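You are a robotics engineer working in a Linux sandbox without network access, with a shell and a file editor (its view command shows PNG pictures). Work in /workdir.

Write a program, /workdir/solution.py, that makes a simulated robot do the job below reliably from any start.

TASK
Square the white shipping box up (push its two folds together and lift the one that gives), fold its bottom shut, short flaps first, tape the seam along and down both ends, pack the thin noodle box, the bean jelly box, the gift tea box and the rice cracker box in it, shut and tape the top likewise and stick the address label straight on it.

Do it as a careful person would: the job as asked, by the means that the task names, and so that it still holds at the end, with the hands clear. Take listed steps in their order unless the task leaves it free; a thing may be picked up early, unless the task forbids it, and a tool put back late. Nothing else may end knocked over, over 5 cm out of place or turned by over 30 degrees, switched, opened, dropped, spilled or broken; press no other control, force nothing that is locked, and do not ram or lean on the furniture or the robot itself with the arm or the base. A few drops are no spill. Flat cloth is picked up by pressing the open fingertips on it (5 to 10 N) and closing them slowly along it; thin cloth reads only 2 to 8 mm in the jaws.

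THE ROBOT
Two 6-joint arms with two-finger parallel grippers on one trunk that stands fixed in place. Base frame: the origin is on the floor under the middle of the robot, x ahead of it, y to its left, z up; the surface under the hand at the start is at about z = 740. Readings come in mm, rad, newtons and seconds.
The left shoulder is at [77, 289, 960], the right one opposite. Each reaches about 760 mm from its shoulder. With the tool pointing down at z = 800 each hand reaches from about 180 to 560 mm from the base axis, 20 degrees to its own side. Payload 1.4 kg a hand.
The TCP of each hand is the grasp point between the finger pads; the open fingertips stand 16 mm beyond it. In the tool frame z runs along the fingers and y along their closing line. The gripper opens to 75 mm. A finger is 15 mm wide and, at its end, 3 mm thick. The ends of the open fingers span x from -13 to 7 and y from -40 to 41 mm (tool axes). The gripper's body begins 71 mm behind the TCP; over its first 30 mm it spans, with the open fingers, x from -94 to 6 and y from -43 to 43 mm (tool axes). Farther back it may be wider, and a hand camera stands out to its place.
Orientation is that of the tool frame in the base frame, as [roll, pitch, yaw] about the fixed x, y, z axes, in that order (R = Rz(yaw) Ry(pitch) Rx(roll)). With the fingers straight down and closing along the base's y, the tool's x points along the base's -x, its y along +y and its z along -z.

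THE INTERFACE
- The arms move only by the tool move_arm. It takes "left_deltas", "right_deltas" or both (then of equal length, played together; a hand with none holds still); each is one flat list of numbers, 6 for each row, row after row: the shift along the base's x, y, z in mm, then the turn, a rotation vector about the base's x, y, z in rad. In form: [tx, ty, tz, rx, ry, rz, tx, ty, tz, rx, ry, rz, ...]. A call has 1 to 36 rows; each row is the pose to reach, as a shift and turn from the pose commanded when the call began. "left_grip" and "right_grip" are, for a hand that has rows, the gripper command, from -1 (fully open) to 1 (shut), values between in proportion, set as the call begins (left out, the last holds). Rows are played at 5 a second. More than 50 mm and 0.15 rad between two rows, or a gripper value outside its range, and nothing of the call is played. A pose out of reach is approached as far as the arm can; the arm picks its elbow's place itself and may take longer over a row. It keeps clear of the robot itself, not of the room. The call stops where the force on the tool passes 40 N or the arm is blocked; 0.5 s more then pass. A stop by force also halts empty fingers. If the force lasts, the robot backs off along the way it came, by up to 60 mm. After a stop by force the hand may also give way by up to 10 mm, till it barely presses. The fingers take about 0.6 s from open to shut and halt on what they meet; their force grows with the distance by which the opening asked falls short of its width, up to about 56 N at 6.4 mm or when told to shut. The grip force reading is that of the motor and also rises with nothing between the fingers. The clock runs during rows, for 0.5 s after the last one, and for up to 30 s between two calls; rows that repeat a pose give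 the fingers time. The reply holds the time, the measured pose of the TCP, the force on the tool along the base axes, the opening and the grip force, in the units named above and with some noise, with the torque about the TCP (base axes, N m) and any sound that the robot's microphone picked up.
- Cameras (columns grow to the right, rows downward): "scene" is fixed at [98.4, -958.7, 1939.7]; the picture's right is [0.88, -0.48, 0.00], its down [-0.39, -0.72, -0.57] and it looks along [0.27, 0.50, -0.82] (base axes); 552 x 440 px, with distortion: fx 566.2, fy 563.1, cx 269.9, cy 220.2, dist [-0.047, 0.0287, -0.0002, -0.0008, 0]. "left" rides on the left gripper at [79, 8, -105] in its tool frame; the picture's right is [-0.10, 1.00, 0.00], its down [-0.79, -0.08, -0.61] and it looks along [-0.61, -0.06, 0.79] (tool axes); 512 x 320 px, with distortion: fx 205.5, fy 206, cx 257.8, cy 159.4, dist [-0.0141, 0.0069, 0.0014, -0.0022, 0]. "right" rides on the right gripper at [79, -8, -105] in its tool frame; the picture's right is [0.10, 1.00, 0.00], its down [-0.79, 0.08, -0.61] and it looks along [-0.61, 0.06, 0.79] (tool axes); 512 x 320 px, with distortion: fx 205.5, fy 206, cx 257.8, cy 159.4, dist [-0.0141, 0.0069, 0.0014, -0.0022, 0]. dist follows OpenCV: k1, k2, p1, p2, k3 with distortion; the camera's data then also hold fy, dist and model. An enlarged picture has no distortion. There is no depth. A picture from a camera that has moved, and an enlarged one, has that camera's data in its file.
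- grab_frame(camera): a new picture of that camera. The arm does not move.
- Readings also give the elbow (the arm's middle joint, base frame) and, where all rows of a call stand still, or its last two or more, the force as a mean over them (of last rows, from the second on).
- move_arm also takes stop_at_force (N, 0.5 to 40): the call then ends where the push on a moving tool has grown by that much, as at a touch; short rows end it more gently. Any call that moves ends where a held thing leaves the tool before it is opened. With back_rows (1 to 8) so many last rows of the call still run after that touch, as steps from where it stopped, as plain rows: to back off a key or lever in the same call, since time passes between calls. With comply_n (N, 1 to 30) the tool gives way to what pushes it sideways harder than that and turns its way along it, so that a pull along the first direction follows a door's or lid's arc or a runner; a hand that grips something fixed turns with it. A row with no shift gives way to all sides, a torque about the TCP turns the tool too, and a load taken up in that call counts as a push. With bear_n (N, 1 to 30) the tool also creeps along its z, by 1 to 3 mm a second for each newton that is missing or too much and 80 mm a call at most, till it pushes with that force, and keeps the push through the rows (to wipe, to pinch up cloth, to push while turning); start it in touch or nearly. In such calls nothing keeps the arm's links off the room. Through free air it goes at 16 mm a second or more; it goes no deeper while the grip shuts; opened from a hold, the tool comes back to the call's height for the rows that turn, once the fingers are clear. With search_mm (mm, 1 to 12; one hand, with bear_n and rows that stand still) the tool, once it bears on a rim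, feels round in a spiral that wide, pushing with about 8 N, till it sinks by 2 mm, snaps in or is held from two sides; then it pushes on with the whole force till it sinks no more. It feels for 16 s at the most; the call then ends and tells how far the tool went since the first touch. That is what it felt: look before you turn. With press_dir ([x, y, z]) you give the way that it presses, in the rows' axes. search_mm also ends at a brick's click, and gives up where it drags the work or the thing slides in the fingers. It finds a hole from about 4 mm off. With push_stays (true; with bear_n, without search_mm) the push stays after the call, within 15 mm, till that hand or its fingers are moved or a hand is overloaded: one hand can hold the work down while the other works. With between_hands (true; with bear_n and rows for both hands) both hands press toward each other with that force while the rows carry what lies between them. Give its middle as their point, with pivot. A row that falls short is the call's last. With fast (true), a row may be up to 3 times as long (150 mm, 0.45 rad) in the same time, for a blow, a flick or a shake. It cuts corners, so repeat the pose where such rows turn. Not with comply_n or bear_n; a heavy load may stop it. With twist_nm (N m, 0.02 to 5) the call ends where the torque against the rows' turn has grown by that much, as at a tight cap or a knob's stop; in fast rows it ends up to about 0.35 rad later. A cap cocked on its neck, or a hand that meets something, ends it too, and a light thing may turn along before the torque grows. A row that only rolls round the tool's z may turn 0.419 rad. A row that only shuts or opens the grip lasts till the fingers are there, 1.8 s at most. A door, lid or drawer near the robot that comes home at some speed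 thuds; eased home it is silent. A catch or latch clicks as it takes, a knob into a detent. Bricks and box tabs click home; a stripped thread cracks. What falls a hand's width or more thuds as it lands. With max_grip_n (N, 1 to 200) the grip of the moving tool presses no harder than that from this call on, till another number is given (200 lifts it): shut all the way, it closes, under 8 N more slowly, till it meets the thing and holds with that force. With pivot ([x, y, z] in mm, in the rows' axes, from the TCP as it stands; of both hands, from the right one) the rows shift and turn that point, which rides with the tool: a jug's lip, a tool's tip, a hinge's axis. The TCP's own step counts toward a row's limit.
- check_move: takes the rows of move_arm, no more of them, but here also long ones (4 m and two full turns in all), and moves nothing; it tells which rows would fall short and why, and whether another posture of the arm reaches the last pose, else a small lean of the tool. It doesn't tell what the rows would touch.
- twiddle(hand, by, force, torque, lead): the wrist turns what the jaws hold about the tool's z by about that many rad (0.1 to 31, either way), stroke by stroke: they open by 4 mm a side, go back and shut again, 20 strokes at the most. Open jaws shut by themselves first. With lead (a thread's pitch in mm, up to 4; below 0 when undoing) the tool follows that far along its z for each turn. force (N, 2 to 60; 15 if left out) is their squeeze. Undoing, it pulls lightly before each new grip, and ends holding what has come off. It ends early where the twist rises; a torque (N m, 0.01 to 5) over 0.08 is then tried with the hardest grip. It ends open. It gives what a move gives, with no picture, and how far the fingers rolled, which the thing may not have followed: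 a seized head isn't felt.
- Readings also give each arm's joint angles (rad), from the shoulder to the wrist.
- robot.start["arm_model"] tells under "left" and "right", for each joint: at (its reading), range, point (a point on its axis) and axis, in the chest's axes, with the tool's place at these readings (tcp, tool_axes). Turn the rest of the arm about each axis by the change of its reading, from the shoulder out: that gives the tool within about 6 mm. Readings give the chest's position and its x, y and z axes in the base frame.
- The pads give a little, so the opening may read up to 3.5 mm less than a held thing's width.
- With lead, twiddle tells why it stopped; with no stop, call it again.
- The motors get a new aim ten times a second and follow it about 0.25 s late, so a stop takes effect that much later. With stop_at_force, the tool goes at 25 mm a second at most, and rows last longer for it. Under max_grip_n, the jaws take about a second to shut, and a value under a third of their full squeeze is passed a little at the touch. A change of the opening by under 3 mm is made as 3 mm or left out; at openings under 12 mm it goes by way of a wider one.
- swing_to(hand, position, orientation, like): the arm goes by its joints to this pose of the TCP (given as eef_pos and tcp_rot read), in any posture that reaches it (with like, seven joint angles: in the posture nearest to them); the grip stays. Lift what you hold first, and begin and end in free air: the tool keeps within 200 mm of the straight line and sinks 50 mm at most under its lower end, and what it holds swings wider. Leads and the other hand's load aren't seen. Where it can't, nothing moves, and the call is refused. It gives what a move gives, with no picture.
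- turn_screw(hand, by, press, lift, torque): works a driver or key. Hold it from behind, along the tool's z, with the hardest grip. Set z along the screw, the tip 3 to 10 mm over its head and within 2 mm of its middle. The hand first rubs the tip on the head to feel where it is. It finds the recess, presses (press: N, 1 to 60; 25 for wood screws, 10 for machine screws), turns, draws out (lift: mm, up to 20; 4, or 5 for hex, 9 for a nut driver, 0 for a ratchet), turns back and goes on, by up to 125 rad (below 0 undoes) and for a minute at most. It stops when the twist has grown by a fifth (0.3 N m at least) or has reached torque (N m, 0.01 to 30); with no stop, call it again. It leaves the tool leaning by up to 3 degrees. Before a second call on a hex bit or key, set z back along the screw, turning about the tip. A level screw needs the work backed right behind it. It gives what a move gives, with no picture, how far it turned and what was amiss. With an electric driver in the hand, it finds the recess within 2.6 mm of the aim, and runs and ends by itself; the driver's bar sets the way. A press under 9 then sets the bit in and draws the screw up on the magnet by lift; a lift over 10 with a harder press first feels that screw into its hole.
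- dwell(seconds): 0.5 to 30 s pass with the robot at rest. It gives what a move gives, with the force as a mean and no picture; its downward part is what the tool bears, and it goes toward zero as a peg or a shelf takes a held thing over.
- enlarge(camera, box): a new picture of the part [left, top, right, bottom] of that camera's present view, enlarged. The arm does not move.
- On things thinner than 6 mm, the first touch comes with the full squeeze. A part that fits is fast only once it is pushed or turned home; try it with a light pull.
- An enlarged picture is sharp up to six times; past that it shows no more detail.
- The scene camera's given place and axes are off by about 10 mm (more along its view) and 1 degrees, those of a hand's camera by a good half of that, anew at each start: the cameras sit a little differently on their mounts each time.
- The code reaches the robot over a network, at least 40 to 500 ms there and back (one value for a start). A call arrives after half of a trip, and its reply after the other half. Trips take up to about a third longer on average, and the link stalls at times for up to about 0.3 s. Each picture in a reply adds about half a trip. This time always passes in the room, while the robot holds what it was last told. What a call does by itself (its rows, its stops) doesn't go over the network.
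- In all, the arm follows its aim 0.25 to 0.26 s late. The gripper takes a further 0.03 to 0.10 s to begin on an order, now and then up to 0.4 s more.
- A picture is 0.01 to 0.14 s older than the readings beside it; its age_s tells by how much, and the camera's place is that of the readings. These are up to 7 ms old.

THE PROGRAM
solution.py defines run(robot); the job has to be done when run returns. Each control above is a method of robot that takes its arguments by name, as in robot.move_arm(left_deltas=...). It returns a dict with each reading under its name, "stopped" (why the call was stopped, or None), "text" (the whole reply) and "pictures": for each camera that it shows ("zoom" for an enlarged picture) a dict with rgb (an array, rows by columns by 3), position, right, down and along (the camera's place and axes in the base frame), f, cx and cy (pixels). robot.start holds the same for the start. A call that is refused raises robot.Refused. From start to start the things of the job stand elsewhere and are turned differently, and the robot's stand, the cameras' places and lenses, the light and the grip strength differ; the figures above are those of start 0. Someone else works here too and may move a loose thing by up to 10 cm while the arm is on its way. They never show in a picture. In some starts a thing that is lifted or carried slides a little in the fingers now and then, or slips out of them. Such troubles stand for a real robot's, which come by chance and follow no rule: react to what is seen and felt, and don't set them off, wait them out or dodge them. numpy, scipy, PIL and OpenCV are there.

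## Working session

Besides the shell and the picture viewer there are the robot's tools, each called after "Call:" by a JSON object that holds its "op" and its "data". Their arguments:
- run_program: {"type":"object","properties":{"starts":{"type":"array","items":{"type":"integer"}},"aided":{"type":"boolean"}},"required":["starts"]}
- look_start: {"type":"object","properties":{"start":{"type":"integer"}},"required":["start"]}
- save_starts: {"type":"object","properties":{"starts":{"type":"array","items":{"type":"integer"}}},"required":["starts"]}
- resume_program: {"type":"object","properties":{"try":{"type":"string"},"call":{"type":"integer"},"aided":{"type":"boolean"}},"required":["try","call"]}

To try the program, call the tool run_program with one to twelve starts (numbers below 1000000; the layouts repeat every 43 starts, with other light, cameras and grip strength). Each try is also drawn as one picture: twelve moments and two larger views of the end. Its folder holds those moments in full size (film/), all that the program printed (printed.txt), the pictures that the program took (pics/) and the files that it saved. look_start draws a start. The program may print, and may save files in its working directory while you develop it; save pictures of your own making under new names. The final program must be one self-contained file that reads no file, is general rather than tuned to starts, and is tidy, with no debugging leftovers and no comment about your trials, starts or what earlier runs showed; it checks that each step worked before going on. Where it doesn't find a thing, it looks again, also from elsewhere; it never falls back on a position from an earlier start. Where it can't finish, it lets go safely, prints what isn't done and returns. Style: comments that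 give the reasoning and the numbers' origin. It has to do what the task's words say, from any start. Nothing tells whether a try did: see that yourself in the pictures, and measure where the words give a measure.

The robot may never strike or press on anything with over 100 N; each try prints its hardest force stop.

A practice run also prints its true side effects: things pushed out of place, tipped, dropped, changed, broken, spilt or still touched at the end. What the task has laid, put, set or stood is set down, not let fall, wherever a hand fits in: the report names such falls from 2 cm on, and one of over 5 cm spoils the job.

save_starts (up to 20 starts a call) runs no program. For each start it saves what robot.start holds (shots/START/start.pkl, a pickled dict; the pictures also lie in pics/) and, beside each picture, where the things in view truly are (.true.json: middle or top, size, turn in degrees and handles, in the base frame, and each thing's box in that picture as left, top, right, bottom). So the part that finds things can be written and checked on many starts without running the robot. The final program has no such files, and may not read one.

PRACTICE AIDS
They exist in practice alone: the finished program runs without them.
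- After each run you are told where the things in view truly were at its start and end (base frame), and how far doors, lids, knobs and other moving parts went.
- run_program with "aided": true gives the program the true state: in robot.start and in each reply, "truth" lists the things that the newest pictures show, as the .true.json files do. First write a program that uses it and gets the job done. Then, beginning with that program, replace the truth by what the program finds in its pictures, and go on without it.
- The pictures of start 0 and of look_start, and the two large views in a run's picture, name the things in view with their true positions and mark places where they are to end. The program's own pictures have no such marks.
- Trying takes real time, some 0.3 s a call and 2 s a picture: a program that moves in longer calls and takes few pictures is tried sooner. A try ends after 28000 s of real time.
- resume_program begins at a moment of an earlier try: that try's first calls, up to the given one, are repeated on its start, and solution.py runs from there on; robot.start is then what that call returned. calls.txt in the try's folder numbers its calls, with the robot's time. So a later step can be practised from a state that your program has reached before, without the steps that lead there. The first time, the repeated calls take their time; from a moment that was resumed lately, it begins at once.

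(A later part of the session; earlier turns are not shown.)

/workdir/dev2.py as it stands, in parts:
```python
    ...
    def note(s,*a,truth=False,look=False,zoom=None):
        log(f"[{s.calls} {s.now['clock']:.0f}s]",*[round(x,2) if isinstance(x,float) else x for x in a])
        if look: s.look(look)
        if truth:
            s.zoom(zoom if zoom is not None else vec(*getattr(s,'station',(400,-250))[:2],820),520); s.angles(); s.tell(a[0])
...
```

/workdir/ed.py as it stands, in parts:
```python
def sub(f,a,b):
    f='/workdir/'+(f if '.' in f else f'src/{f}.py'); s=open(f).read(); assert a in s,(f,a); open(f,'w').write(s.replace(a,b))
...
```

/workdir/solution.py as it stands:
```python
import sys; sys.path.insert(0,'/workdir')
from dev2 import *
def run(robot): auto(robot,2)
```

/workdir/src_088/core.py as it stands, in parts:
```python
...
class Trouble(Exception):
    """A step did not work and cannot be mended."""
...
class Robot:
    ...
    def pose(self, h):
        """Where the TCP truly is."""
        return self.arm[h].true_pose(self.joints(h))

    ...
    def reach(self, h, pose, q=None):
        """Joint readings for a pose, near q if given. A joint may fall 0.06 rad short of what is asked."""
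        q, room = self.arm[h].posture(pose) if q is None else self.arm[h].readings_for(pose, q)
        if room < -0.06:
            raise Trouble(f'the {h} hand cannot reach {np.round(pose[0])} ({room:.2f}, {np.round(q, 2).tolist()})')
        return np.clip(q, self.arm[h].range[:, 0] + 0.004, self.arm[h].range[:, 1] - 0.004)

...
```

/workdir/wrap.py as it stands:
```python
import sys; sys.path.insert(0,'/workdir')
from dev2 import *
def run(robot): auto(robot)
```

```bash
cd /workdir && python3 - <<'E'
from ed import *
sub('core',"""            raise Trouble(f'the {h} hand cannot reach {np.round(pose[0])} ({room:.2f}, {np.round(q, 2).tolist()})')""","""            self.note('cannot reach', room, np.round(q, 2).tolist())  #dev
            raise Trouble(f'the {h} hand cannot reach {np.round(pose[0])}')""")
E
grep -n "def note" -A12 dev2.py | head -40; cat src/steps2.py
```

```text
46:    def note(s,*a,truth=False,look=False,zoom=None):
47-        log(f"[{s.calls} {s.now['clock']:.0f}s]",*[round(x,2) if isinstance(x,float) else x for x in a])
48-        if look: s.look(look)
49-        if truth:
50-            s.zoom(zoom if zoom is not None else vec(*getattr(s,'station',(400,-250))[:2],820),520); s.angles(); s.tell(a[0])
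51-    def tell(s,tag):
52-        T=s.truth; g=lambda k:(np.int32(T[k].get('centre',T[k].get('top'))).tolist(),int(T[k]['yaw']),T[k].get('tilt')) if k in s.fresh else None
53-        if 'gun' in tag:
54-            log('      true gun',g('blue tape gun'),'expected',s.pose('right')[0]+s.pose('right')[1]@TAPING.in_tool(29*Z) if s.arm['right'].load[0] else '','gap',s.gap('right'))
55-        if tag=='packed': log('      true',[g(k) for k in GOODS])
56-        if tag in('band','label off'): log('      true label',g('address label'))
57-        if tag in('box','flat','pinch','top'):
58-            P=lambda k:vec(*T[k]['centre']); F=s.fresh
from steps1 import *


class Flaps:
    """Poses of the hands at the flaps of the upright carton; the top of `box` is where the flaps lie when shut."""

    def __init__(self, box):
        self.box, self.u, self.v = box, box.u, box.v
        self.low_left = tool(-Z + 1.54 * box.u + 0.14 * box.v, -Z)      # leaning 57 degrees, for the left arm's reach

    def upright(self, lean):
        return turn(self.u, lean) @ tool(-Z, -self.v)

    def short(self, h, angle, push=0.0, off=0.0, up=0.0):
        """A hand at its short flap: the left one with shut fingers, the right one with the outer of its open fingers.

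        From 45 degrees on the tips slide toward the crease, so that their friction holds the light carton down."""
        out = SIDE[h] * self.u
        along, normal = cosd(angle) * Z - sind(angle) * out, cosd(angle) * out + sind(angle) * Z
        tip = self.box.at(0, -14, up - 5.5) + LONG / 2 * out + np.interp(angle, [45, 90], [70, 62]) * along + (off + 2) * normal
        if h == 'left':
            return (*by_tip(tip + 4 * normal, self.low_left), -push * normal)
        return (*by_tip(tip - 37.5 * out, self.upright(np.interp(angle, [0, 90], [20, 10]))), -push * normal)

    def bridge(self, up, push=0.0, along=0.0):
        """The open right hand in the middle, one finger on each short flap."""
        return (*by_tip(self.box.at(along, -14, up - 3.5), self.upright(10 + max(0, up) / 8)), -push * Z)

    def slanted(self, lean, out):
        return turn(self.u, out) @ tool(-sind(lean) * self.u - cosd(lean) * Z, Z)

    def long_held(self, side, angle, back=0.0, down=0.0):
        """The left hand holding a long flap (side -1: the near one) by its left end."""
        fold = turn(side * self.u, angle)
        R = fold @ tool(sind(82) * self.u - cosd(82) * Z, -Z)
        return self.box.at(0, side * 87, -2) + fold @ (66 * Z - 103 * self.u) - back * R[:, 2], R, -down * Z

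    def on_near(self, up, push, across):
        return (*by_tip(self.box.at(50, across, 2.5 + up), self.slanted(25, 25)), -push * Z)

    def on_both(self, up, push=0.0, across=0.0, along=-78.0, angle=90.0):
        """The left hand, half open, one finger on either side of the seam; it pushes square to a far flap at this angle."""
        lean = 55 + 9 * cosd(angle)                                     # flatter where it is high, for the arm's reach
        return (*by_tip(self.box.at(along, across, 4.5 + up), tool(sind(lean) * self.u - cosd(lean) * Z, -Z)),
                -push * (cosd(angle) * self.v + sind(angle) * Z))

    def on_far(self, angle, push, off=0.0):
        """As on_both, the far finger 68 mm from the crease of the far flap."""
        return self.on_both(68 * cosd(angle) + off * sind(angle), push, 68 * (1 - sind(angle)) + off * cosd(angle), -78 - 12 * cosd(angle), angle)


class Closing(Opening):
    # ------------------------------------------------------------ folding

    def straighten(self, state):
        """Sets the carton square on the station, held by two adjoining flaps: sheared by 7 degrees, it would buckle under the folding."""
        def gripping(h, lean, pose, shear, off=0.0, up=0.0):
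            box = Block(pose, state.size + up * Z)
            if h == 'left':
                return box.at(-65 - 87 * sind(shear), -87 * cosd(shear), off - 16), tool(sind(lean) * box.u - cosd(lean) * Z, -Z)
            return box.at(LONG / 2, 0, off - 22), turn(Z, -shear) @ Flaps(box).upright(lean)

        def way(h, shear):
            here, there = (self.box.pose, self.shear), (self.station, shear)
            leaning = lambda lean: [gripping(h, lean, *w) for w in ((*here, 60), here, (*here, 0, 4), (*there, 0, 4), there)]
            leans = (52, 60, 42, 32, 68) if h == 'left' else (30, 20, 10, 40)
            return leaning(*self.choose(h, lambda lean: leaning(lean)[1:], [(lean,) for lean in leans], 0.05))

        for slack in (1, 1.2, 1.4, 1.7, 2):
            self.find_box(state)
            miss = np.abs(np.r_[self.box.pose - self.station, self.shear])
            if (miss < slack * vec(12, 12, 4, 2.5)).all():
                return
            ways = {h: way(h, -1) for h in HANDS}
            if miss[2] > 20 or self.room('left', ways['left'][1:]) < -0.03:         # the right hand alone brings it near first
                ways = {'right': way('right', self.shear)}
            self.swing(**{h: self.in_reach(h, w[0]) for h, w in ways.items()}, grip={h: -0.2 for h in ways})
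            self.move(**{h: w[1] for h, w in ways.items()}, speed=60)
            self.move(**{h: w[1] for h, w in ways.items()}, hold=4, grip={h: 1 for h in ways}, max_grip_n=200)
            self.note('straighten', *map(self.gap, ways))  #dev
            if min(map(self.gap, ways)) > 1.5:                          # each has its flap
                self.move(**{h: w[2:] for h, w in ways.items()}, speed=50, spin=0.2)
                self.box = Block(self.station, state.size)
            self.move(**{h: self.goal(h) for h in ways}, hold=3, grip={h: 0 for h in ways})
            self.move(**{h: self.in_reach(h, raised(self.goal(h), 60)) for h in ways})
            self.rest()
        raise Trouble('the carton does not stay square on its place')

    def fold_short_flaps(self):
        """A flap needs about 4 N, far more than the carton's friction bears, so both are folded at once and alike."""
        at = Flaps(self.box)
        both = lambda *ways: {h: [at.short(h, *w) for w in ways] for h in HANDS}
        self.swing(left=at.short('left', 0, 0, 70)[:2], right=at.short('right', 0, 0, 110, 35)[:2], grip={'left': 1, 'right': -1})
        self.move(**both((0, 0, 25, 35), (0, 0, 15)))
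        self.settle(**{h: at.short(h, 0, 0, 15) for h in HANDS}, within=2, tries=1)
        self.move(**both((0,), (8, 2), (25, 2.7)), speed=40)
        self.move(**both((45, 3.3), (65, 4)), speed=50)
        self.move(**both((80, 4.5), (94, 4.5)), speed=50)
        push = 4.5
        while push < 9 and self.tip('left')[2] > at.box.at(0)[2] - 1:   # the right finger has to pass over this flap
            push += 0.7
            self.move(left=at.short('left', 94, push))
        # The empty carton follows the sliding finger by about 9 mm, the packed one stays. Sunk 20 mm, the fingers' wedges
        # still hold both flaps if they are 10 mm off the middle; each further try aims a little differently.
        middle = (-9 if self.goods else 0) + next(self.aims)
        self.move(right=at.bridge(2, 3, middle - 4), speed=40)
        self.move(right=at.bridge(-20, 5, middle), speed=40)
        self.move(left=[at.short('left', 70, 0, 5), at.short('left', 40, 0, 60)], speed=80)
        self.note('bridge', push, self.tip('right') - at.box.at(0), look='left')  #dev

    def press_near_flap(self, at):
        self.swing(right=at.on_near(100, 0, -70)[:2], grip={'right': 1})
        self.move(right=[at.on_near(*w) for w in ((75, 0, -62), (55, 2, -52), (25, 5, -42), (0, 11, -38))], speed=50)

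    def bend_long_flap(self):
        """Gripped and turned about its crease, the flap does not push the carton away. Returns False if it is missed or jams.

        It jams on short flaps that stand up by 6 degrees, so the right hand holds them down: itself, or with the near flap."""
        at, side = Flaps(self.box), self.upright[0]
        self.move(left=at.long_held(side, 0, 70), grip={'left': -0.2})
        if side > 0:
            self.press_near_flap(at)
        self.move(left=at.long_held(side, 0), speed=60)
        self.grip('left', 1, max_grip_n=200)
        self.note('long flap', side, self.gap('left'), self.pose('left')[0] - self.goal('left')[0])  #dev
        bends = self.gap('left') > 1.5
        if bends:
            self.move(left=[at.long_held(side, a, 0, 3) for a in (10, 22, 35)], spin=0.4)
            self.note('bent', self.pose('left')[0] - self.goal('left')[0], truth=True)  #dev
            bends = (self.pose('left')[0] - self.goal('left')[0])[2] < 8           # a jammed flap holds the hand up
        if bends:
            self.upright.pop(0)
        else:
            self.move(left=[at.long_held(side, a) for a in (20, 0)])
            self.grip('left', 0)
            self.move(left=at.long_held(side, 0, 70))
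        self.move(right=[at.bridge(0), at.bridge(120)] if side < 0 else [at.on_near(0, 0, -38), at.on_near(100, 0, -65)], speed=100)
        self.rest('right')
        if bends:
            self.move(left=[at.long_held(side, a, 0, 3) for a in (50, 64, 75)], spin=0.4)
            self.move(left=[at.long_held(side, a, 0, 1) for a in (60, 42)])
            self.grip('left', 0)
            self.move(left=at.long_held(side, 42, 70))
        return bends

    def square_up(self, state):
        self.straighten(state)
        self.aims = cycle((0, 5, -5))
        self.upright = [-1, 1]                                          # the long flaps that are still to be bent

    def fold_flaps(self, shut):
        """Folds the short flaps of the standing carton in, and the long ones half over them."""
        for _ in range(5):
            if self.box.size[2] > shut.size[2]:
                self.box = Block(self.box.pose, shut.size)
            else:
                self.spin(shut, -90)
            if -1 in self.upright:
                self.fold_short_flaps()
            while self.upright and self.bend_long_flap():
                pass
            self.rest()
            if not self.upright:
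                return
        raise Trouble('the long flaps do not fold over the short ones')

    def lid_is_flat(self, at):
        """Whether the pressing left hand has sunk as far as the shut flaps let it, and stays on the seam."""
        miss = self.tip('left') - at.box.at(0)
        self.note('pressed', miss @ at.v, miss[2])  #dev
        return miss[2] < 0.5 and abs(miss @ at.v) < 11

    def press_flaps(self):
        """Presses the half-bent long flaps flat. The left hand stays on them. Returns False, the hands at rest, if they do not lie flat."""
        at = Flaps(self.box)
        self.swing(left=self.in_reach('left', at.on_both(105, 0, 45, -90, 30)), grip={'left': 0})
        self.press_near_flap(at)
        self.move(left=[at.on_far(*w) for w in ((28, 0, 12), (36, 1), (50, 3), (64, 4.5), (77, 6), (90, 10))], speed=50)
        across = 0.0
        for _ in range(3):                                              # the far flap's slope pushes the soft arm aside
            miss = (self.tip('left') - at.box.at(0)) @ at.v
            if abs(miss) < 4:
                break
            across -= miss
            self.move(left=at.on_both(0, 10, across), speed=40)
        self.move(left=at.on_both(0, 20, across / 2), right=at.on_near(0, 0, -38))
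        self.move(right=at.on_near(90, 0, -60))
        self.rest('right')
        if self.lid_is_flat(at):
            return True
        self.move(left=[at.on_both(0), at.on_far(60, 0), at.on_far(36, 0, 25)], speed=60)
        self.rest('left')
        return False

    def hold_flaps(self, taped):
        """Puts the left hand on the seam, where it also keeps the carton from sliding under the gun."""
        if not taped:
            return self.press_flaps()
        at = Flaps(self.box)
        self.swing(left=self.in_reach('left', at.on_both(55)), grip={'left': 0})
        self.move(left=[at.on_both(0), at.on_both(0, 20)], speed=80)
        return True

    # ------------------------------------------------------------ taping

    def fetch_gun(self):
        for _ in range(4):
            if self.room('right', [TAPING.lying(self.gun)]) < 0:
                self.shift_gun([self.parking])
            if self.take_gun(TAPING):
                self.arm['right'].works_at = TAPING.in_tool(TAPING.ROLLER)
                self.move(right=self.above('right', TAPING.lying(self.gun), 175), speed=80)
                return
        raise Trouble('the tape gun cannot be picked up')

    def park_gun(self):
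        self.bring_gun(TAPING, self.parking)
        self.rest('right')

    def stroke(self):
        """Lays tape from about 50 mm down the right end over the top, to 25 mm short of the left end, and cuts it."""
        box, at = self.box, Flaps(self.box)
        u, end = box.u, -95
        gun = lambda along, up, lean, push=0 * Z: TAPING.rolling(box.at(along, 0, up), u, lean, push)
        self.swing(right=gun(190, -30, 25)[:2])
        self.note('gun up', truth=True, look='right')  #dev
        low = -52 if box.size[2] > 150 else -47                         # on the shut carton, clear of the bottom's tape
        self.move(right=gun(150, low, 25), speed=60)
        self.settle(right=gun(150, low, 25)[:2])
        self.move(right=gun(134, low, 25), speed=30)
        # 6.5 N make the tape stick, 9 N would tip the carton; the roller goes wide round the corner so as not to catch it.
        self.move(right=[gun(134, low, 25, -6.5 * u), gun(134, -5, 25, -6.5 * u), gun(134, 8, 25, -4 * u), gun(132, 22, 25, -1 * u)], speed=25)
        self.move(right=[gun(118, 22, 15), gun(108, 17, 10), gun(105, 14, 5, -5 * Z), gun(20, 12, 0, -7 * Z)], speed=35)
        self.move(left=[at.on_both(0), at.on_both(35), at.on_both(50, along=-220)])
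        self.rest('left')
        self.move(right=gun(end, 12, 0, -7 * Z), speed=40)
        self.move(right=[gun(end, 12, lean, -6 * Z) for lean in (15, 25, 32, 38)], spin=0.25, hold=2)     # tipping it cuts the tape
        self.move(right=[gun(end, 12, 35), gun(end, 60, 20), gun(220, 60, 15)], speed=120)

    def turn_by(self, by):
        """Turns the carton and slides it to the station, pinched between the fingertips by two opposite walls.

        The left hand's wall has to face between 55 and 152 degrees, or the arms cross; so the turn may fall short of `by`."""
        box = self.box
        n = max((box.u, box.v, -box.u, -box.v), key=lambda d: d @ turn(Z, 107 if by < 0 else 80) @ X)
        by = max(by, 55 - heading(n))
        half = LONG / 2 + 2 if abs(n @ box.u) > 0.9 else WIDE / 2 + 4
        # The tips' friction turns the empty carton. The packed one takes about 0.45 N m, so they also push toward the leading corners.
        pinch, lever = (6, 0) if self.goods else (9, np.clip(-by / 8, -1, 1) * half / 5)
        shift = Block(self.station, box.size).c - box.c

        def at(h, lean, s, off=0.0, up=0.0, push=0.0):
            out = turn(Z, s * by) @ n * -SIDE[h]
            p = box.at(0, 0, -22) + s * shift + half * out + lever * cross(out, Z)
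            p, R = against(p, out, self.outward(h, p, lean, None if h == 'left' else -out), box.at(0)[2])
            return p + off * out + up * Z, R, -push * out

        def way(h, lean):
            return ([at(h, lean, 0, 18, 50), at(h, lean, 0, 18), at(h, lean, 0, -3)] + [at(h, lean, s, push=pinch) for s in np.linspace(0, 1, 7)]
                    + [at(h, lean, 1), at(h, lean, 1, 18), at(h, lean, 1, 18, 50)])

        ways = {h: way(h, *self.choose(h, lambda lean: way(h, lean), [(lean,) for lean in leans]))
                for h, leans in (('left', (40, 50, 60, 70)), ('right', (0, 10, 20, 30, 40)))}
        self.swing(**{h: w[0][:2] for h, w in ways.items()}, grip={'left': 1, 'right': 1})
        self.move(**{h: w[1:] for h, w in ways.items()}, speed=70)
        self.rest()
        self.box = Block((*self.station[:2], box.yaw + by), box.size)

    def spin(self, state, yaw, further=0, slack=1.0):
        """Brings the carton to the station at this yaw, clockwise unless it is just past it, and by `further` degrees more."""
        self.box = Block((*self.box.pose[:2], yaw + further + wrap(self.box.yaw - yaw - 60, 180) + 60), state.size)
        for attempt in range(8):
            self.find_box(state, WALLS[state])
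            by, allowed = yaw - self.box.yaw, slack * (1 + attempt / 6)
            if abs(by) < 4.5 * allowed and np.linalg.norm(self.box.pose[:2] - self.station[:2]) < 14 * allowed:
                return
            self.turn_by(by)
        raise Trouble('the carton does not turn as it should')

    def taped(self):
        """Where the hands at rest see tape: down the right end, on the right and left halves of the seam, and down the left end."""
        box, views = self.box, self.look()

        def brown(places, normal):
            points = np.array([[box.at(along, across, up) for across in (-13, 13)] for along, up in places])
            samples = [view.sample(BROWN, points) for view in views if (view.place - points[0, 0]) @ normal > 20]
            strongest = np.fmax.reduce(np.concatenate(samples + [np.full((len(places), 1), np.nan)], 1), 1)
            self.note('   brown', np.round(strongest, 2).tolist())  #dev
            return not (strongest < 0.15).any()                         # what is hidden counts for nothing

        ends = [brown([(side * 123.5, up) for up in (-12, -28)], side * box.u) for side in (1, -1)]
        halves = [brown([(side * along, 0) for along in range(0, 111, 18)], Z) for side in (1, -1)]
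        return ends[0], halves[0], halves[1], ends[1]

    def tape(self, state):
        """The gun reaches only the right end, so the seam gets two overlapping strips, with a half turn between them."""
        self.shift_gun([self.parking])
        further = 0
        for _ in range(8):
            self.spin(state, -90, further)
            right_end, right, left, left_end = self.taped()
            self.note('strip', right_end, right, left, left_end, truth=True)  #dev
            self.save(f'strip{state.size[2]:.0f}_{self.calls}')  #dev
            further = 180 * (right_end and right)
            if further and left and left_end:
                return
            if not further and self.hold_flaps(left):
                self.fetch_gun()
                self.stroke()
                self.park_gun()
        raise Trouble('the tape does not stick all along the seam')

    # ------------------------------------------------------------ turning over

    def stand_up(self):
        """From the tube to standing on its top flaps, the bottom flaps up."""
        for attempt in range(6):
            if self.find_box(TUBE, STANDING) is STANDING:
                return
            if self.shear > 7 + attempt:                                # the fingertips would slide on its leaning ends
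                self.square_again()
            else:
                self.tumble((-33, 35), 193, 168, -50, 9 + 0.5 * self.shear)
        raise Trouble('the carton does not stand up')

    def turn_over(self):
        for _ in range(6):
            state = self.find_box(BOTTOM_UP, LYING, OPEN)
            if state is OPEN:
                return
            self.tumble(*(((-60, 117), 200, 148, 15) if state is BOTTOM_UP else ((3, 40), 113, 92, -48)))
        raise Trouble('the carton does not tip over')
```

```bash
cd /workdir && cat src/steps3.py
```

```text
from steps2 import *


def holding(item, hold, up=0.0, roll=0.0):
    """The hand's pose at an item, `up` mm higher and rolled about the item's length.

    hold: which way along the item the hand faces, its lean along and its tilt across it, its skew to it, and the tips' offset."""
    way, lean, tilt, skew, offset = hold
    ahead, (_, width, height) = way * item.u, item.size
    tips = max(height - 20, 8 + (width / 2 + 4) * abs(sind(tilt))) * Z + offset * ahead
    rolled = turn(item.u, roll)
    return by_tip(item.c + (up + width / 2 * abs(sind(roll))) * Z + rolled @ tips,
                  rolled @ turn(Z, skew) @ turn(item.u, tilt) @ tool(sind(lean) * ahead - cosd(lean) * Z, -ahead))


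def width_in(item, hold):
    """How wide the item is between the fingers, which are 15 mm broad."""
    return (item.size[1] + 15 * abs(sind(hold[3]))) / cosd(hold[3])


def jaws(gap):
    """The gripper command for this opening."""
    return max(-1, 1 - gap / 37.5)


def pinching(tip, ahead, slant, pitch):
    """The fingers one over the other on a label that runs `ahead`, coming in at a slant and pitched down."""
    along = turn(Z, slant) @ ahead
    return by_tip(tip, turn(cross(Z, ahead), pitch) @ tool(along, cross(Z, along)))


# How high the hands carry the goods: the left one over the feeder, the right one over the open flaps.
CLEAR = {'left': 130, 'right': 235}
FLOOR = 7.0                         # two layers of card
BESIDE = 42.0                       # the label's middle from the seam: 76 mm wide, it fits on one flap


class Job(Closing):
    def __init__(self, robot):
        super().__init__(robot)
        self.stacks = {1: FLOOR, -1: FLOOR}                             # how high the carton is filled on its far and near side
        self.attempts = dict.fromkeys(GOODS, 0)
        self.label_laid = False

    # ------------------------------------------------------------ packing

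    def fits(self, h, item, hold, others, stretch=540):
        """Whether the hand reaches the item in this way without touching anything, its wrist at most `stretch` from the arm's foot."""
        pose, gap = holding(item, hold), width_in(item, hold) + 16
        if np.hypot(*(pose[0] + pose[1] @ WRIST - self.arm[h].base)[:2]) > stretch:
            return False
        parts = hand_parts(pose, gap)
        hand, body = np.vstack(parts + hand_parts(pose, item.size[1])[:2]), np.vstack(parts[2:])
        if min([(block.distance(hand[:, :3]) - hand[:, 3]).min() for block in others]
               + [(np.minimum(item.distance(body[:, :3]), body[:, 2] - TABLE) - body[:, 3]).min()]) < 4:
            return False
        if self.room(h, [pose, holding(item, hold, 60)], gap) < 0.06 or self.spare(h, pose, others, gap) < 3:
            return False
        # On the way up the hand may not graze anything, nor the item the carton.
        return all(self.spare(h, up, others, gap) > 3 and others[-1].distance(item.outline() + up[0] - pose[0]).min() > 3
                   for up in self.lane(h, pose, CLEAR[h]))

    def hold_for(self, h, item, others, askew=False):
        """The plainest hold in which this hand can take the item, or None.

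        The right hand has to hold it square, to fit into the carton. The left one may as a last resort take it askew,
        near one end and with the arm almost straight."""
        out = unit((item.c - self.arm[h].base) * [1, 1, 0])
        leans, tilts = ((0, -12, 12, -24, 24, 34, 44), (0, 7, 14)) if h == 'left' else ((0,), (0,))
        skews, offsets = ((0, 12, 22), np.arange(0, 20 - item.size[0] / 2, -14)) if askew else ((0,), (0, -12))
        beside, holds = np.sign(item.v @ out), []
        for way, lean, tilt, skew, offset in product((1, -1), leans, tilts, skews, offsets):
            away = np.sign(way * item.u @ out)
            holds.append((way, lean * away, tilt * beside, skew * beside * np.sign(item.u @ out), offset * away))
        effort = lambda hold: np.abs(hold[1:]) @ [1, 2.5, 1, 2] - 10 * hold[0] * item.u @ out
        return next((hold for hold in sorted(holds, key=effort) if self.fits(h, item, hold, others, 578 if askew else 540)), None)

    def relay_for(self, item, hold, others):
        """Another, free place where the left hand can set the item down and the right hand can take it, or None.

        The two hands' ideas of a place differ by up to 15 mm, so it should lie that far inside the right one's reach."""
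        middle = self.station[:2] + [-20, 250]
        spots = [(x, y, yaw) for x, y in grid(middle, 170, 20) for yaw in range(-150, 91, 15)]
        spots.sort(key=lambda s: np.hypot(*(s[:2] - middle)) + abs(s[2]) / 2)
        for margin, (x, y, yaw) in product((15, 0), spots):
            spot = Block((x, y, yaw + 90 * (hold[0] - 1)), item.size)
            rim, farther = spot.outline(), spot.pose + margin * unit((spot.c - self.arm['right'].base) * [1, 1, 0])
            if np.linalg.norm(spot.c - item.c) < 20 and abs(wrap(spot.yaw - item.yaw, 180)) < 20:
                continue
            if rim[:, 0].min() > self.edge + 10 and min(block.distance(rim).min() for block in others) > 20:
                if (self.fits('left', spot, hold, others) and all(self.hold_for('right', Block(p, item.size), others) for p in (farther, spot.pose))
                        and self.spare('left', [self.above('left', holding(end, hold), CLEAR['left']) for end in (item, spot)], others, 64) > 8):
                    return spot
        return None

    def around_item(self, name):
        return self.obstacles(name) + [Block(self.box.pose, self.box.size + [14, 14, 0])]

    def nearer(self, item, hold, others):
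        """A place 70 mm nearer to the middle of the left arm's reach to which the item can slide freely, or None."""
        for aside in (0, 25, -25, 50, -50):
            shift = turn(Z, aside) @ unit(vec(400, 250, TABLE) - item.c)
            spots = [Block(item.pose + by * shift, item.size) for by in (25, 50, 70)]
            if apart(spots, others) > min(8, apart([item], others)) and all(self.fits('left', spot, hold, others, 578) for spot in spots):
                return spots[-1]
        return None

    def next_move(self):
        """The item to deal with next and how: in the listed order, as far as the hands get at them without many attempts."""
        for name in sorted(self.goods, key=lambda name: self.attempts[name] // 6):
            item, others = self.goods[name], self.around_item(name)
            hold = self.hold_for('right', item, others)
            if hold:
                return self.put_in, name, hold
            hold = self.hold_for('left', item, others)
            spot = hold and self.relay_for(item, hold, others)
            if spot:
                return self.hand_on, name, hold, spot
        for name in sorted(self.goods, key=lambda name: (self.attempts[name] // 2, -apart([self.goods[name]], self.around_item(name)))):
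            item, others = self.goods[name], self.around_item(name)
            hold = self.hold_for('left', item, others, askew=True)
            spot = hold and self.nearer(item, hold, others)
            way = self.dragging('left', item.at(0), 70 * unit(vec(400, 250, TABLE) - item.c), others)
            moves = list(filter(None, (spot and (self.tug, name, hold, spot), way and (self.draw_near, name, way))))
            if moves:
                return moves[self.attempts[name] % len(moves)]
        raise Trouble('the hands do not get at the ' + ' and the '.join(self.goods))

    def still_there(self, h, name, hold):
        """Looks at the item from the approaching hand. Returns False if it has to be planned for anew."""
        before = self.goods[name]
        self.goods[name] = item = self.find_item(name, self.look(h), before.pose)
        moved = max(np.linalg.norm(item.c - before.c) / 8, abs(item.yaw - before.yaw) / 6)
        return moved < 1 or (moved < 3 and self.fits(h, item, hold, self.around_item(name)))

    def take(self, h, name, hold, lift=55):
        at = lambda up: holding(self.goods[name], hold, up)
        least, most = self.goods[name].size[1], width_in(self.goods[name], hold)
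        lane = self.lane(h, at(60), CLEAR[h])
        self.swing(**{h: lane[-1]}, grip={h: jaws(most + 18)})
        self.move(**{h: lane[-2::-1] + [at(60)]}, hold=1)
        if not self.still_there(h, name, hold):
            return False
        self.move(**{h: at(40)})
        self.settle(**{h: at(40)})
        self.move(**{h: at(0)}, speed=60)
        self.settle(**{h: at(0)}, within=2, tries=1)
        self.grip(h, 1, 8, max_grip_n=14)                               # enough for 100 g, and it leaves no dent
        self.note('gripped', name, self.gap(h), least)  #dev
        if not least - 6 < self.gap(h) < most + 4:
            self.grip(h, jaws(most + 18))
            self.move(**{h: at(60)}, speed=70)
            return False
        self.held[h] = name, lambda: self.bring(h, self.goods[name], hold)
        self.move(**{h: at(lift)}, speed=70)
        return True

    def bring(self, h, item, hold):
        self.move(**{h: self.lane(h, self.goal(h), max(CLEAR[h], self.goal(h)[0][2] - TABLE))})
        lane = self.lane(h, holding(item, hold, 60), CLEAR[h])
        self.swing(**{h: lane[-1]})
        self.move(**{h: lane[-2::-1]})
        self.put(h, item, hold)

    def put(self, h, item, hold, roll=0.0):
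        self.move(**{h: holding(item, hold, 25, roll)}, speed=100)
        self.settle(**{h: holding(item, hold, 25, roll)})
        self.let_go(h, item, hold, roll)

    def let_go(self, h, item, hold, roll=0.0):
        at = lambda up: holding(item, hold, up, roll)
        self.move(**{h: at(1)}, speed=40)
        if self.gap(h) < item.size[1] - 8:
            raise Trouble('the ' + self.held[h][0] + ' is no longer in the hand')
        self.goods[self.held.pop(h)[0]] = item
        self.grip(h, jaws(width_in(item, hold) + 9), max_grip_n=200)
        self.move(**{h: at(45)}, speed=70)

    def hand_on(self, name, hold, spot):
        """The left hand, which does not reach the carton, sets the item down for the right one."""
        if self.take('left', name, hold):
            self.bring('left', spot, hold)
        self.move(left=self.above('left', self.goal('left'), 150))
        self.rest('left')

    def tug(self, name, hold, spot):
        """A hold askew is too weak to carry the item, so it stays on the table while the left hand draws it nearer."""
        if self.take('left', name, hold, lift=3):
            self.let_go('left', spot, hold)
        self.move(left=self.above('left', self.goal('left'), 150))
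        self.rest('left')
        self.check_goods(self.look_aside())

    def draw_near(self, name, way):
        """Draws an item that no hand can grip nearer by its top."""
        self.drag(1, left=way)
        self.rest('left')
        self.check_goods(self.look_aside())

    def put_in(self, name, hold):
        """Two stacks, lengthwise and side by side; the hand leans 10 degrees toward the middle to clear the flaps."""
        if self.take('right', name, hold):
            item, box = self.goods[name], self.box
            side, way = min(self.stacks, key=self.stacks.get), np.sign(item.u @ box.u)
            there = lambda across, floor: Block((*box.at(-way * hold[0] * hold[4], side * across)[:2], box.yaw + 90 * (1 - way)), item.size, floor)
            over, entering = holding(there(0, box.size[2] + 16), hold), holding(there(20, 120), hold, 0, 5 * side * way)
            self.move(right=self.lane('right', self.goal('right'), CLEAR['right']))
            self.swing(right=over)
            self.settle(right=over)
            self.move(right=entering, speed=100)
            self.put('right', there(35, self.stacks[side]), hold, 10 * side * way)
            self.stacks[side] += self.goods.pop(name).size[2]
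            self.move(right=[entering, over], speed=120)
            self.note('packed', name, look='right', truth=True)  #dev
        else:
            self.move(right=self.lane('right', self.goal('right'), CLEAR['right']))
        self.rest('right')

    def find_fallen(self, name):
        """Finds an item that has slipped out of a hand. In the carton it is put on its stack, or else the stacks go on from it."""
        box = self.box
        self.swing(right=by_tip(box.at(-25, 0, 50), tool(-Z, -box.u)), hold=2, grip={'right': -1})
        views = self.look('right')
        self.rest('right')
        inside = np.array([box.at(along, across, 35 - box.size[2]) for along in range(-100, 101, 5) for across in range(-70, 71, 5)])
        self.note('colour inside', (views[0].sample(GOODS[name][1], inside) > 0.2).mean(), truth=True)  #dev
        if (views[0].sample(GOODS[name][1], inside) > 0.2).mean() < 0.015:
            self.goods[name], self.lost = self.find_item(name, self.look_aside()), None
            return
        shapes = [Item(name, on_side, floor) for on_side in (False, True) for floor in {FLOOR, *self.stacks.values()}]
        match = max((best_match(shape, views, search(shape, views, grid(box.pose, 78, 6), range(0, 180, 8), 4)) for shape in shapes),
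                    key=lambda match: match.score)
        item = self.goods[name] = Block(match.pose, match.shape.size, match.shape.floor)
        self.lost = None
        walls = [part_of(box.pose, offset, (*size, box.size[2])) for s in (-1, 1) for offset, size in (((s * 120, 0), (7, 177)), ((0, s * 85), (247, 7)))]
        tilt = -np.clip((item.c - box.c) @ item.v / 3.5, -14, 14)
        holds = [(way, 0, -tilt, 0, way * np.clip((box.c - item.c) @ item.u, -24, 24)) for way in (1, -1)]
        hold = match.share > 0.5 and next((hold for hold in holds if self.fits('right', item, hold, walls)), None)
        self.note('fallen inside', item.pose, item.size, item.c[2], match.share, hold)  #dev
        if hold:
            return self.put_in(name, hold)
        for side in self.stacks:
            if apart([item], [part_of(box.pose, (0, side * 35), (100, 44, 200))]) < 0:
                self.stacks[side] = max(self.stacks[side], item.at(0)[2] - TABLE)
        del self.goods[name]

    def pack(self):
        if not self.lost:
            self.check_goods(self.look_aside())
        for _ in range(24):
            self.straighten(OPEN)
            if self.lost:
                self.find_fallen(self.lost)
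            elif self.goods:
                step, *how = self.next_move()
                self.note(step.__name__, *[getattr(x, 'pose', x) for x in how if not isinstance(x, list)])  #dev
                self.attempts[how[0]] += 1
                step(*how)
            if not self.goods:
                return
        raise Trouble('the hands do not get at the ' + ' and the '.join(self.goods))

    # ------------------------------------------------------------ the label

    def on_feeder(self, slant, pitch, back, up=0.0):
        """The left hand at the label's overhanging end, its tips `back` mm from the label's middle."""
        ahead = turn(Z, self.label[2]) @ X
        return pinching(vec(*self.label[:2], TABLE + 75 + up + (back - 42) * pitch / 75) - back * ahead, ahead, slant, pitch)

    def on_lid(self, slant, along, up, across=BESIDE):
        return pinching(self.box.at(along, across, up), self.box.u, slant, 25)

    def take_label(self):
        """Pinches the label's free end, which overhangs by 25 mm, and peels it off the feeder."""
        def ease(how):
            taking = [self.on_feeder(*how, *at) for at in ((80, 40), (72,), (40,))]
            room = min(self.room('left', taking, 30), self.room('left', [self.on_lid(how[0], -22, 80), self.on_lid(how[0], -39, 12)]))
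            spare = min(self.spare('left', pose, [self.box], 30) for pose in taking)
            return min(room / 0.1, spare / 15, 1) - abs(how[0] + 25) / 200 - how[1] / 100

        for _ in range(3):
            before, how = self.label, max(product(range(-65, -24, 10), (15, 24, 33)), key=ease)
            self.swing(left=self.in_reach('left', self.on_feeder(*how, 90, 60)), hold=1, grip={'left': 0.2})
            self.label = self.find_label(self.look(), self.label)
            if np.abs(self.label - before).max() < 10:
                break
        self.note('label', self.label, how, ease(how))  #dev
        for back, speed in ((72, 150), (40, 40)):
            self.move(left=self.on_feeder(*how, back), speed=speed)
            self.settle(left=self.on_feeder(*how, back))
        self.grip('left', 1, 8, max_grip_n=30)
        self.slant = how[0]
        self.move(left=self.on_feeder(*how, 48, 14), speed=20)
        self.move(left=self.in_reach('left', self.on_feeder(*how, 90, 65)), speed=30)
        self.note('label off', truth=True)  #dev

    def hang_label(self):
        """Holds the label over its place. It may have turned in the fingers, so the right hand looks and the left makes up for it.

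        Returns how far beside the seam the left fingertips then are."""
        box, across = self.box, BESIDE

        def looking(lean, camera):
            side = turn(Z, camera) @ box.u
            return [by_tip(box.at(55, BESIDE, 100) - 40 * side, tool(lean * box.u - Z, side))]

        self.swing(left=self.on_lid(self.slant, -22, 80))
        self.swing(right=looking(*self.choose('right', looking, product((0, 0.2, 0.4), (100, 130, 160))))[0], hold=1, grip={'right': -1})
        for _ in range(4):
            self.move(left=self.on_lid(self.slant, -22, 80, across), speed=40)
            self.settle(left=self.on_lid(self.slant, -22, 80, across))
            views, place = self.look('right'), box.at(50, BESIDE)
            poses = search(HANGING_BAND, views, grid(place, 44, 4), box.yaw + np.arange(-24, 25, 3), 4)
            band = best_match(HANGING_BAND, views, poses, spread=(15, 15, 8, 0, 12, 2, 12))
            turned, off = band.pose[2] - box.yaw, (band.pose[:2] - place[:2]) @ box.v[:2]
            self.note('hanging', band.pose, band.hits, band.seen, turned, off, self.slant, across)  #dev
            if band.hits < 18:
                self.slant = None
                raise Trouble('the label is not in the hand')
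            if abs(turned) < 1.5 and abs(off) < 3:
                break
            self.slant -= turned
            across += 90 * sind(turned) - off                           # the band is 90 mm from the fingertips
        return across

    def on_label(self, label, along, up, push=0.0):
        return (*by_tip(label.at(along, 0, up), tool(0.2 * label.u - Z, -label.u)), -push * Z)

    def lay_label(self):
        """As the instruction card shows it: on top, along the seam and beside it."""
        if self.label_laid:
            return
        if self.slant is None:
            self.station[0] = max(self.station[0], self.edge + 135)     # turned, the carton needs more of the table
            self.spin(SHUT, -3, slack=1.3)                              # the seam now points where the left hand can lay the label
            self.take_label()
        across = self.hang_label()
        slant, self.slant, self.label_laid = self.slant, None, True
        # The far end droops and lands first; the hand then draws back as it sinks, so that the label lies down taut.
        self.move(left=[self.on_lid(slant, *w, across) for w in ((-21, 58), (-30, 40), (-36, 25), (-39, 12))], speed=30)
        label = part_of(self.box.pose, (0, BESIDE), self.box.size)
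        self.swing(right=self.on_label(label, 45, 70)[:2], grip={'right': -0.3})
        self.move(right=[self.on_label(label, along, *w) for along in (45, 15, 5) for w in ((13,), (0, 6), (0, 6), (13,))][:-1], speed=60)
        self.grip('left', 0.75, max_grip_n=200)
        p, R = self.goal('left')
        self.move(left=(p - 29 * R[:, 2] + 3 * Z, R), speed=25)
        self.move(left=(p - 29 * R[:, 2] + 60 * (label.v + Z), R), speed=80)
        self.rest('left')
        self.move(right=[self.on_label(label, 5, 0), self.on_label(label, 5, 70)], speed=60)
        self.rest()

    def smooth_label(self):
        """Dabs the label down from end to end, along its edges and along its middle; a stroke would drag the carton."""
        self.find_box(SHUT)
        guess = part_of(self.box.pose, (0, BESIDE), self.box.size).pose
        label = Block(self.find('the label on the carton', lambda views: around(BAND, views, guess, 0.5), self.look()).pose, self.box.size)
        self.note('band', label.pose, self.box.pose, (label.c - self.box.c) @ self.box.v, truth=True)  #dev
        self.swing(right=self.on_label(label, 50, 60)[:2])
        for grip, places in ((-0.55, range(48, -49, -24)), (0.5, range(-48, 49, 24))):
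            self.move(right=self.on_label(label, places[0], 15), grip={'right': grip}, hold=2)
            self.move(right=[self.on_label(label, along, *w) for along in places for w in ((10,), (0,), (0, 6), (0, 6), (0,), (10,))], speed=60)
        self.move(right=self.on_label(label, 48, 80))
        self.note('band', truth=True)  #dev
        self.rest()
        if abs(label.yaw - self.box.yaw) > 8:
            print('The label is not quite straight.')

    def return_gun(self):
        """Lays the gun where it was, or as near to that as the arm reaches."""
        inward = unit(self.arm['right'].base[:2] - self.home[:2])
        self.shift_gun([self.home + [*(nearer * inward), -turned] for nearer, turned in ((0, 0), (10, 8), (20, 12), (28, 18))])

    def steps(self):
        """Each step starts from what it sees, so that it can be taken up again after trouble."""
        return [('finding the things', self.survey),
                ('making room', self.make_room),
                ('squaring the box', self.square),
                ('standing it up', self.stand_up),
                ('setting it straight', lambda: self.square_up(STANDING)),
                ('folding the bottom shut', lambda: self.fold_flaps(BOTTOM_UP)),
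                ('taping the bottom', lambda: self.tape(BOTTOM_UP)),
                ('turning the box over', self.turn_over),
                ('packing', self.pack),
                ('setting it straight again', lambda: self.square_up(OPEN)),
                ('folding the top shut', lambda: self.fold_flaps(SHUT)),
                ('taping the top', lambda: self.tape(SHUT)),
                ('laying the label on', self.lay_label),
                ('smoothing it down', self.smooth_label),
                ('putting the tape gun back', self.return_gun)]

    def attempt(self, name, step):
        """Tries a step up to four times. Returns whether it is done; either way the hands end empty and clear."""
        for tries_left in (3, 2, 1, 0):
            try:
                step()
                return True
            except Trouble as trouble:
                print(f'Trouble with {name}: {trouble}')
                self.failed(trouble)  #dev
            if not tries_left:
                self.slant = None                                       # the label is let go, too
            for _ in range(3):
                try:
                    self.recover()
                    break
                except Trouble as trouble:
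                    print(f'Trouble with letting go: {trouble}')
                    self.failed(trouble)  #dev
        return False


def run(robot):
    job = Job(robot)
    steps = job.steps()
    while steps and job.attempt(*steps[0]):
        steps.pop(0)
    if steps:
        print('Not done: ' + ', '.join(name for name, _ in steps) + '.')
```

```bash
cd /workdir
cp wrap.py solution.py && (timeout 560 python3 dry2.py 26 0 2>&1 | tail -8)
```

```text
26 ok 1272 [ 400. -255.  -90.] [ 270.2 -714.3    0. ] 2222pj hn pn ht pt pc   (12s)
0 ok 1218 [ 400. -245.  -90.] [ 291.8 -702.9    3. ] 2hn pn pj pt hc pc   (10s)
```

Call:
{"op": "run_program", "data": {"starts": [112,116,109,48,62,95,70,49,45,58,46,56], "aided": true}}

```text
start 112: the program ran to its end; ended at 1674 s after 741 calls; force stops 0; side effects: none; picture: runs/089_start112/film.png
truly, at the start (base frame, mm): thin noodle box middle [465.0, 255.0, 754.0], turned 27.0 degrees; white shipping box inside top [347.0, -192.0, 828.0], turned -3.0 degrees; bean jelly box middle [357.0, 22.0, 755.0], turned -2.0 degrees; gift tea box middle [393.0, 117.0, 760.0], turned -81.0 degrees; rice cracker box middle [284.0, 122.0, 760.0], turned -1.0 degrees; address label middle [506.0, 58.0, 815.0], turned -87.0 degrees; white shipping box left bottom flap middle [310.0, -235.0, 749.0], turned to 0.0 degrees (shut 90.0, open 0.0); white shipping box front bottom flap middle [345.0, -241.0, 742.0], turned to 0.0 degrees (shut 90.0, open 0.0); white shipping box left wall middle [314.0, -145.0, 749.0], turned to 2.0 degrees (shut 90.0, open 0.0); white shipping box left top flap middle [319.0, -56.0, 749.0], turned to 0.0 degrees (shut 90.0, open 0.0); white shipping box back bottom flap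 middle [515.0, -249.0, 752.0], turned to 0.0 degrees (shut 90.0, open 0.0); white shipping box front top flap middle [354.0, -53.0, 742.0], turned to 0.0 degrees (shut 90.0, open 0.0); white shipping box back wall middle [519.0, -155.0, 752.0], turned to 178.0 degrees (shut 90.0, open 0.0); label feeder middle [532.0, 59.0, 777.0], turned -87.0 degrees; white shipping box back top flap middle [524.0, -61.0, 752.0], turned to 0.0 degrees (shut 90.0, open 0.0); box leaflet middle [787.0, -233.0, 873.0], turned -88.0 degrees
truly, at the end (base frame, mm): white shipping box middle [416.0, -334.0, 792.0], turned 176.0 degrees; address label middle [424.0, -207.0, 845.0], turned -93.0 degrees; white shipping box front top flap middle [418.0, -291.0, 843.0], turned to 90.1 degrees (shut 90.0, open 0.0); blue tape gun middle [539.0, -612.0, 769.0], turned -4.0 degrees; white shipping box right top flap middle [342.0, -242.0, 839.0], turned to 89.8 degrees (shut 90.0, open 0.0); white shipping box left top flap middle [499.0, -252.0, 839.0], turned to 89.8 degrees (shut 90.0, open 0.0); white shipping box front bottom flap middle [418.0, -291.0, 742.0], turned to 90.0 degrees (shut 90.0, open 0.0); white shipping box right wall middle [299.0, -240.0, 792.0], turned to 89.5 degrees (shut 90.0, open 0.0); white shipping box back top flap middle [422.0, -204.0, 843.0], turned to 90.1 degrees (shut 90.0, open 0.0); white shipping box left wall middle [542.0, -255.0, 792.0], turned to 89.5 degrees (shut 90.0, open 0.0)
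truly, parts that move: white shipping box left bottom flap turns from 90 (shut) to 0 (open) degrees: 0 at the start, 0 to 96.5 on the way, 89.7 at the end; white shipping box front bottom flap turns from 90 (shut) to 0 (open) degrees: 0 at the start, -0.3 to 90.3 on the way, 90 at the end; white shipping box left wall turns from 90 (shut) to 0 (open) degrees: 2 at the start, 2 to 135 on the way, 89.5 at the end; white shipping box left top flap turns from 90 (shut) to 0 (open) degrees: 0 at the start, 0 to 104 on the way, 89.8 at the end; white shipping box back bottom flap turns from 90 (shut) to 0 (open) degrees: 0 at the start, -0.5 to 90.3 on the way, 90 at the end; white shipping box front top flap turns from 90 (shut) to 0 (open) degrees: 0 at the start, -0.8 to 90.3 on the way, 90.1 at the end; white shipping box back wall turns from 90 (shut) to 0 (open) degrees: 178 at the start, 45 to 178 on the way, 90.5 at the end; white shipping box back top flap turns from 90 (shut) to 0 (open) degrees: 0 at the start, -4.3 to 90.3 on the way, 90.1 at the end

start 116: the program ran to its end; ended at 1804 s after 961 calls; force stops 0; side effects: none; picture: runs/089_start116/film.png
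truly, at the start (base frame, mm): white shipping box middle [419.0, -234.0, 742.0], turned -72.0 degrees; thin noodle box middle [712.0, 140.0, 754.0], turned -147.0 degrees; white shipping box inside top [377.0, -248.0, 828.0], turned -72.0 degrees; bean jelly box middle [491.0, -43.0, 755.0], turned 10.0 degrees; gift tea box middle [528.0, 63.0, 760.0], turned -2.0 degrees; rice cracker box middle [405.0, 92.0, 760.0], turned 128.0 degrees; address label middle [675.0, -4.0, 815.0], turned -118.0 degrees; white shipping box left bottom flap middle [323.0, -229.0, 749.0], turned to 0.0 degrees (shut 90.0, open 0.0); white shipping box front bottom flap middle [330.0, -263.0, 742.0], turned to 0.0 degrees (shut 90.0, open 0.0); white shipping box left wall middle [408.0, -200.0, 749.0], turned to 2.0 degrees (shut 90.0, open 0.0); white shipping box left top flap middle [494.0, -172.0, 749.0], turned to 0.0 degrees (shut 90.0, open 0.0); white shipping box front top flap middle [508.0, -204.0, 742.0], turned to 0.0 degrees (shut 90.0, open 0.0); white shipping box back bottom flap middle [384.0, -425.0, 752.0], turned to 0.0 degrees (shut 90.0, open 0.0); white shipping box back wall middle [473.0, -395.0, 752.0], turned to 178.0 degrees (shut 90.0, open 0.0); white shipping box back top flap middle [562.0, -366.0, 752.0], turned to 0.0 degrees (shut 90.0, open 0.0)
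truly, at the end (base frame, mm): white shipping box middle [431.0, -352.0, 792.0], turned 173.0 degrees; address label middle [444.0, -226.0, 845.0], turned -96.0 degrees; white shipping box front top flap middle [436.0, -309.0, 843.0], turned to 90.1 degrees (shut 90.0, open 0.0); blue tape gun middle [541.0, -676.0, 769.0], turned 10.0 degrees; white shipping box right top flap middle [360.0, -254.0, 839.0], turned to 89.9 degrees (shut 90.0, open 0.0); white shipping box left top flap middle [516.0, -276.0, 839.0], turned to 89.9 degrees (shut 90.0, open 0.0); white shipping box right wall middle [317.0, -251.0, 792.0], turned to 88.0 degrees (shut 90.0, open 0.0); white shipping box front bottom flap middle [436.0, -309.0, 742.0], turned to 90.0 degrees (shut 90.0, open 0.0); white shipping box back top flap middle [440.0, -222.0, 843.0], turned to 90.2 degrees (shut 90.0, open 0.0); white shipping box left wall middle [559.0, -279.0, 792.0], turned to 88.0 degrees (shut 90.0, open 0.0)
truly, parts that move: white shipping box left bottom flap turns from 90 (shut) to 0 (open) degrees: 0 at the start, 0 to 101.5 on the way, 89.7 at the end; white shipping box front bottom flap turns from 90 (shut) to 0 (open) degrees: 0 at the start, -1.2 to 90.3 on the way, 90 at the end; white shipping box left wall turns from 90 (shut) to 0 (open) degrees: 2 at the start, 2 to 135 on the way, 88 at the end; white shipping box left top flap turns from 90 (shut) to 0 (open) degrees: 0 at the start, 0 to 104.2 on the way, 89.9 at the end; white shipping box front top flap turns from 90 (shut) to 0 (open) degrees: 0 at the start, -0.7 to 90.3 on the way, 90.1 at the end; white shipping box back bottom flap turns from 90 (shut) to 0 (open) degrees: 0 at the start, -1.2 to 90.3 on the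 way, 90 at the end; white shipping box back wall turns from 90 (shut) to 0 (open) degrees: 178 at the start, 45 to 178 on the way, 92 at the end; white shipping box back top flap turns from 90 (shut) to 0 (open) degrees: 0 at the start, -4.8 to 90.3 on the way, 90.2 at the end
Trouble with taping the top: stopped in row 6 (right hand): the held thing left the tool; the commanded pose is now the measured one

start 109: the program ran to its end; ended at 948 s after 504 calls; force stops 0; side effects: none; picture: runs/089_start109/film.png
truly, at the start (base frame, mm): white shipping box middle [390.0, -215.0, 742.0], turned -90.0 degrees; thin noodle box middle [496.0, 188.0, 754.0], turned 54.0 degrees; white shipping box inside top [345.0, -215.0, 828.0], turned -90.0 degrees; bean jelly box middle [314.0, 222.0, 755.0], turned -149.0 degrees; gift tea box middle [320.0, 48.0, 760.0], turned -2.0 degrees; rice cracker box middle [315.0, 130.0, 760.0], turned 1.0 degrees; address label middle [525.0, 0.0, 815.0], turned -90.0 degrees; white shipping box left bottom flap middle [300.0, -180.0, 749.0], turned to 0.0 degrees (shut 90.0, open 0.0); white shipping box front bottom flap middle [296.0, -215.0, 742.0], turned to 0.0 degrees (shut 90.0, open 0.0); white shipping box left wall middle [390.0, -180.0, 749.0], turned to 2.0 degrees (shut 90.0, open 0.0); label feeder middle [551.0, 0.0, 777.0], turned -90.0 degrees; white shipping box left top flap middle [480.0, -180.0, 749.0], turned to 0.0 degrees (shut 90.0, open 0.0); white shipping box front top flap middle [484.0, -215.0, 742.0], turned to 0.0 degrees (shut 90.0, open 0.0); white shipping box back bottom flap middle [296.0, -385.0, 752.0], turned to 0.0 degrees (shut 90.0, open 0.0); white shipping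 box back wall middle [390.0, -385.0, 752.0], turned to 178.0 degrees (shut 90.0, open 0.0); white shipping box right bottom flap middle [300.0, -420.0, 745.0], turned to -0.0 degrees (shut 90.0, open 0.0)
truly, at the end (base frame, mm): white shipping box middle [330.0, -465.0, 792.0], turned 69.0 degrees; thin noodle box middle [273.0, -6.0, 764.0], turned -26.0 degrees; white shipping box inside top [411.0, -496.0, 748.0], turned 69.0 degrees; bean jelly box middle [314.0, 222.0, 755.0], turned -149.0 degrees; gift tea box middle [320.0, 49.0, 760.0], turned -2.0 degrees; rice cracker box middle [315.0, 130.0, 760.0], turned 1.0 degrees; address label middle [525.0, 0.0, 815.0], turned -90.0 degrees; white shipping box left top flap middle [369.0, -608.0, 882.0], turned to 1.2 degrees (shut 90.0, open 0.0); white shipping box front top flap middle [330.0, -465.0, 886.0], turned to 0.3 degrees (shut 90.0, open 0.0); white shipping box back top flap middle [493.0, -524.0, 886.0], turned to 0.6 degrees (shut 90.0, open 0.0); white shipping box left wall middle [369.0, -609.0, 792.0], turned to 89.1 degrees (shut 90.0, open 0.0); white shipping box right top flap middle [455.0, -382.0, 882.0], turned to 1.5 degrees (shut 90.0, open 0.0); white shipping box back wall middle [493.0, -524.0, 792.0], turned to 90.9 degrees (shut 90.0, open 0.0); blue tape gun middle [286.0, -699.0, 769.0], turned 5.0 degrees; white shipping box left bottom flap middle [383.0, -568.0, 746.0], turned to 89.9 degrees (shut 90.0, open 0.0); white shipping box front bottom flap middle [371.0, -480.0, 742.0], turned to 90.2 degrees (shut 90.0, open 0.0)
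truly, parts that move: white shipping box left bottom flap turns from 90 (shut) to 0 (open) degrees: 0 at the start, 0 to 105.4 on the way, 89.9 at the end; white shipping box front bottom flap turns from 90 (shut) to 0 (open) degrees: 0 at the start, -1 to 90.3 on the way, 90.2 at the end; white shipping box left wall turns from 90 (shut) to 0 (open) degrees: 2 at the start, 2 to 135 on the way, 89.1 at the end; white shipping box left top flap turns from 90 (shut) to 0 (open) degrees: 0 at the start, 0 to 1.3 on the way, 1.2 at the end; white shipping box front top flap turns from 90 (shut) to 0 (open) degrees: 0 at the start, -1.5 to 1.5 on the way, 0.3 at the end; white shipping box back bottom flap turns from 90 (shut) to 0 (open) degrees: 0 at the start, -0.1 to 90.3 on the way, 90.2 at the end; white shipping box back wall turns from 90 (shut) to 0 (open) degrees: 178 at the start, 45 to 178 on the way, 90.9 at the end; white shipping box right bottom flap turns from 90 (shut) to 0 (open) degrees: -0 at the start, -0 to 103.8 on the way, 89.9 at the end
Trouble with packing: the carton is not to be seen
Trouble with packing: the carton is not to be seen
Trouble with packing: the carton is not to be seen
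Trouble with packing: the carton is not to be seen

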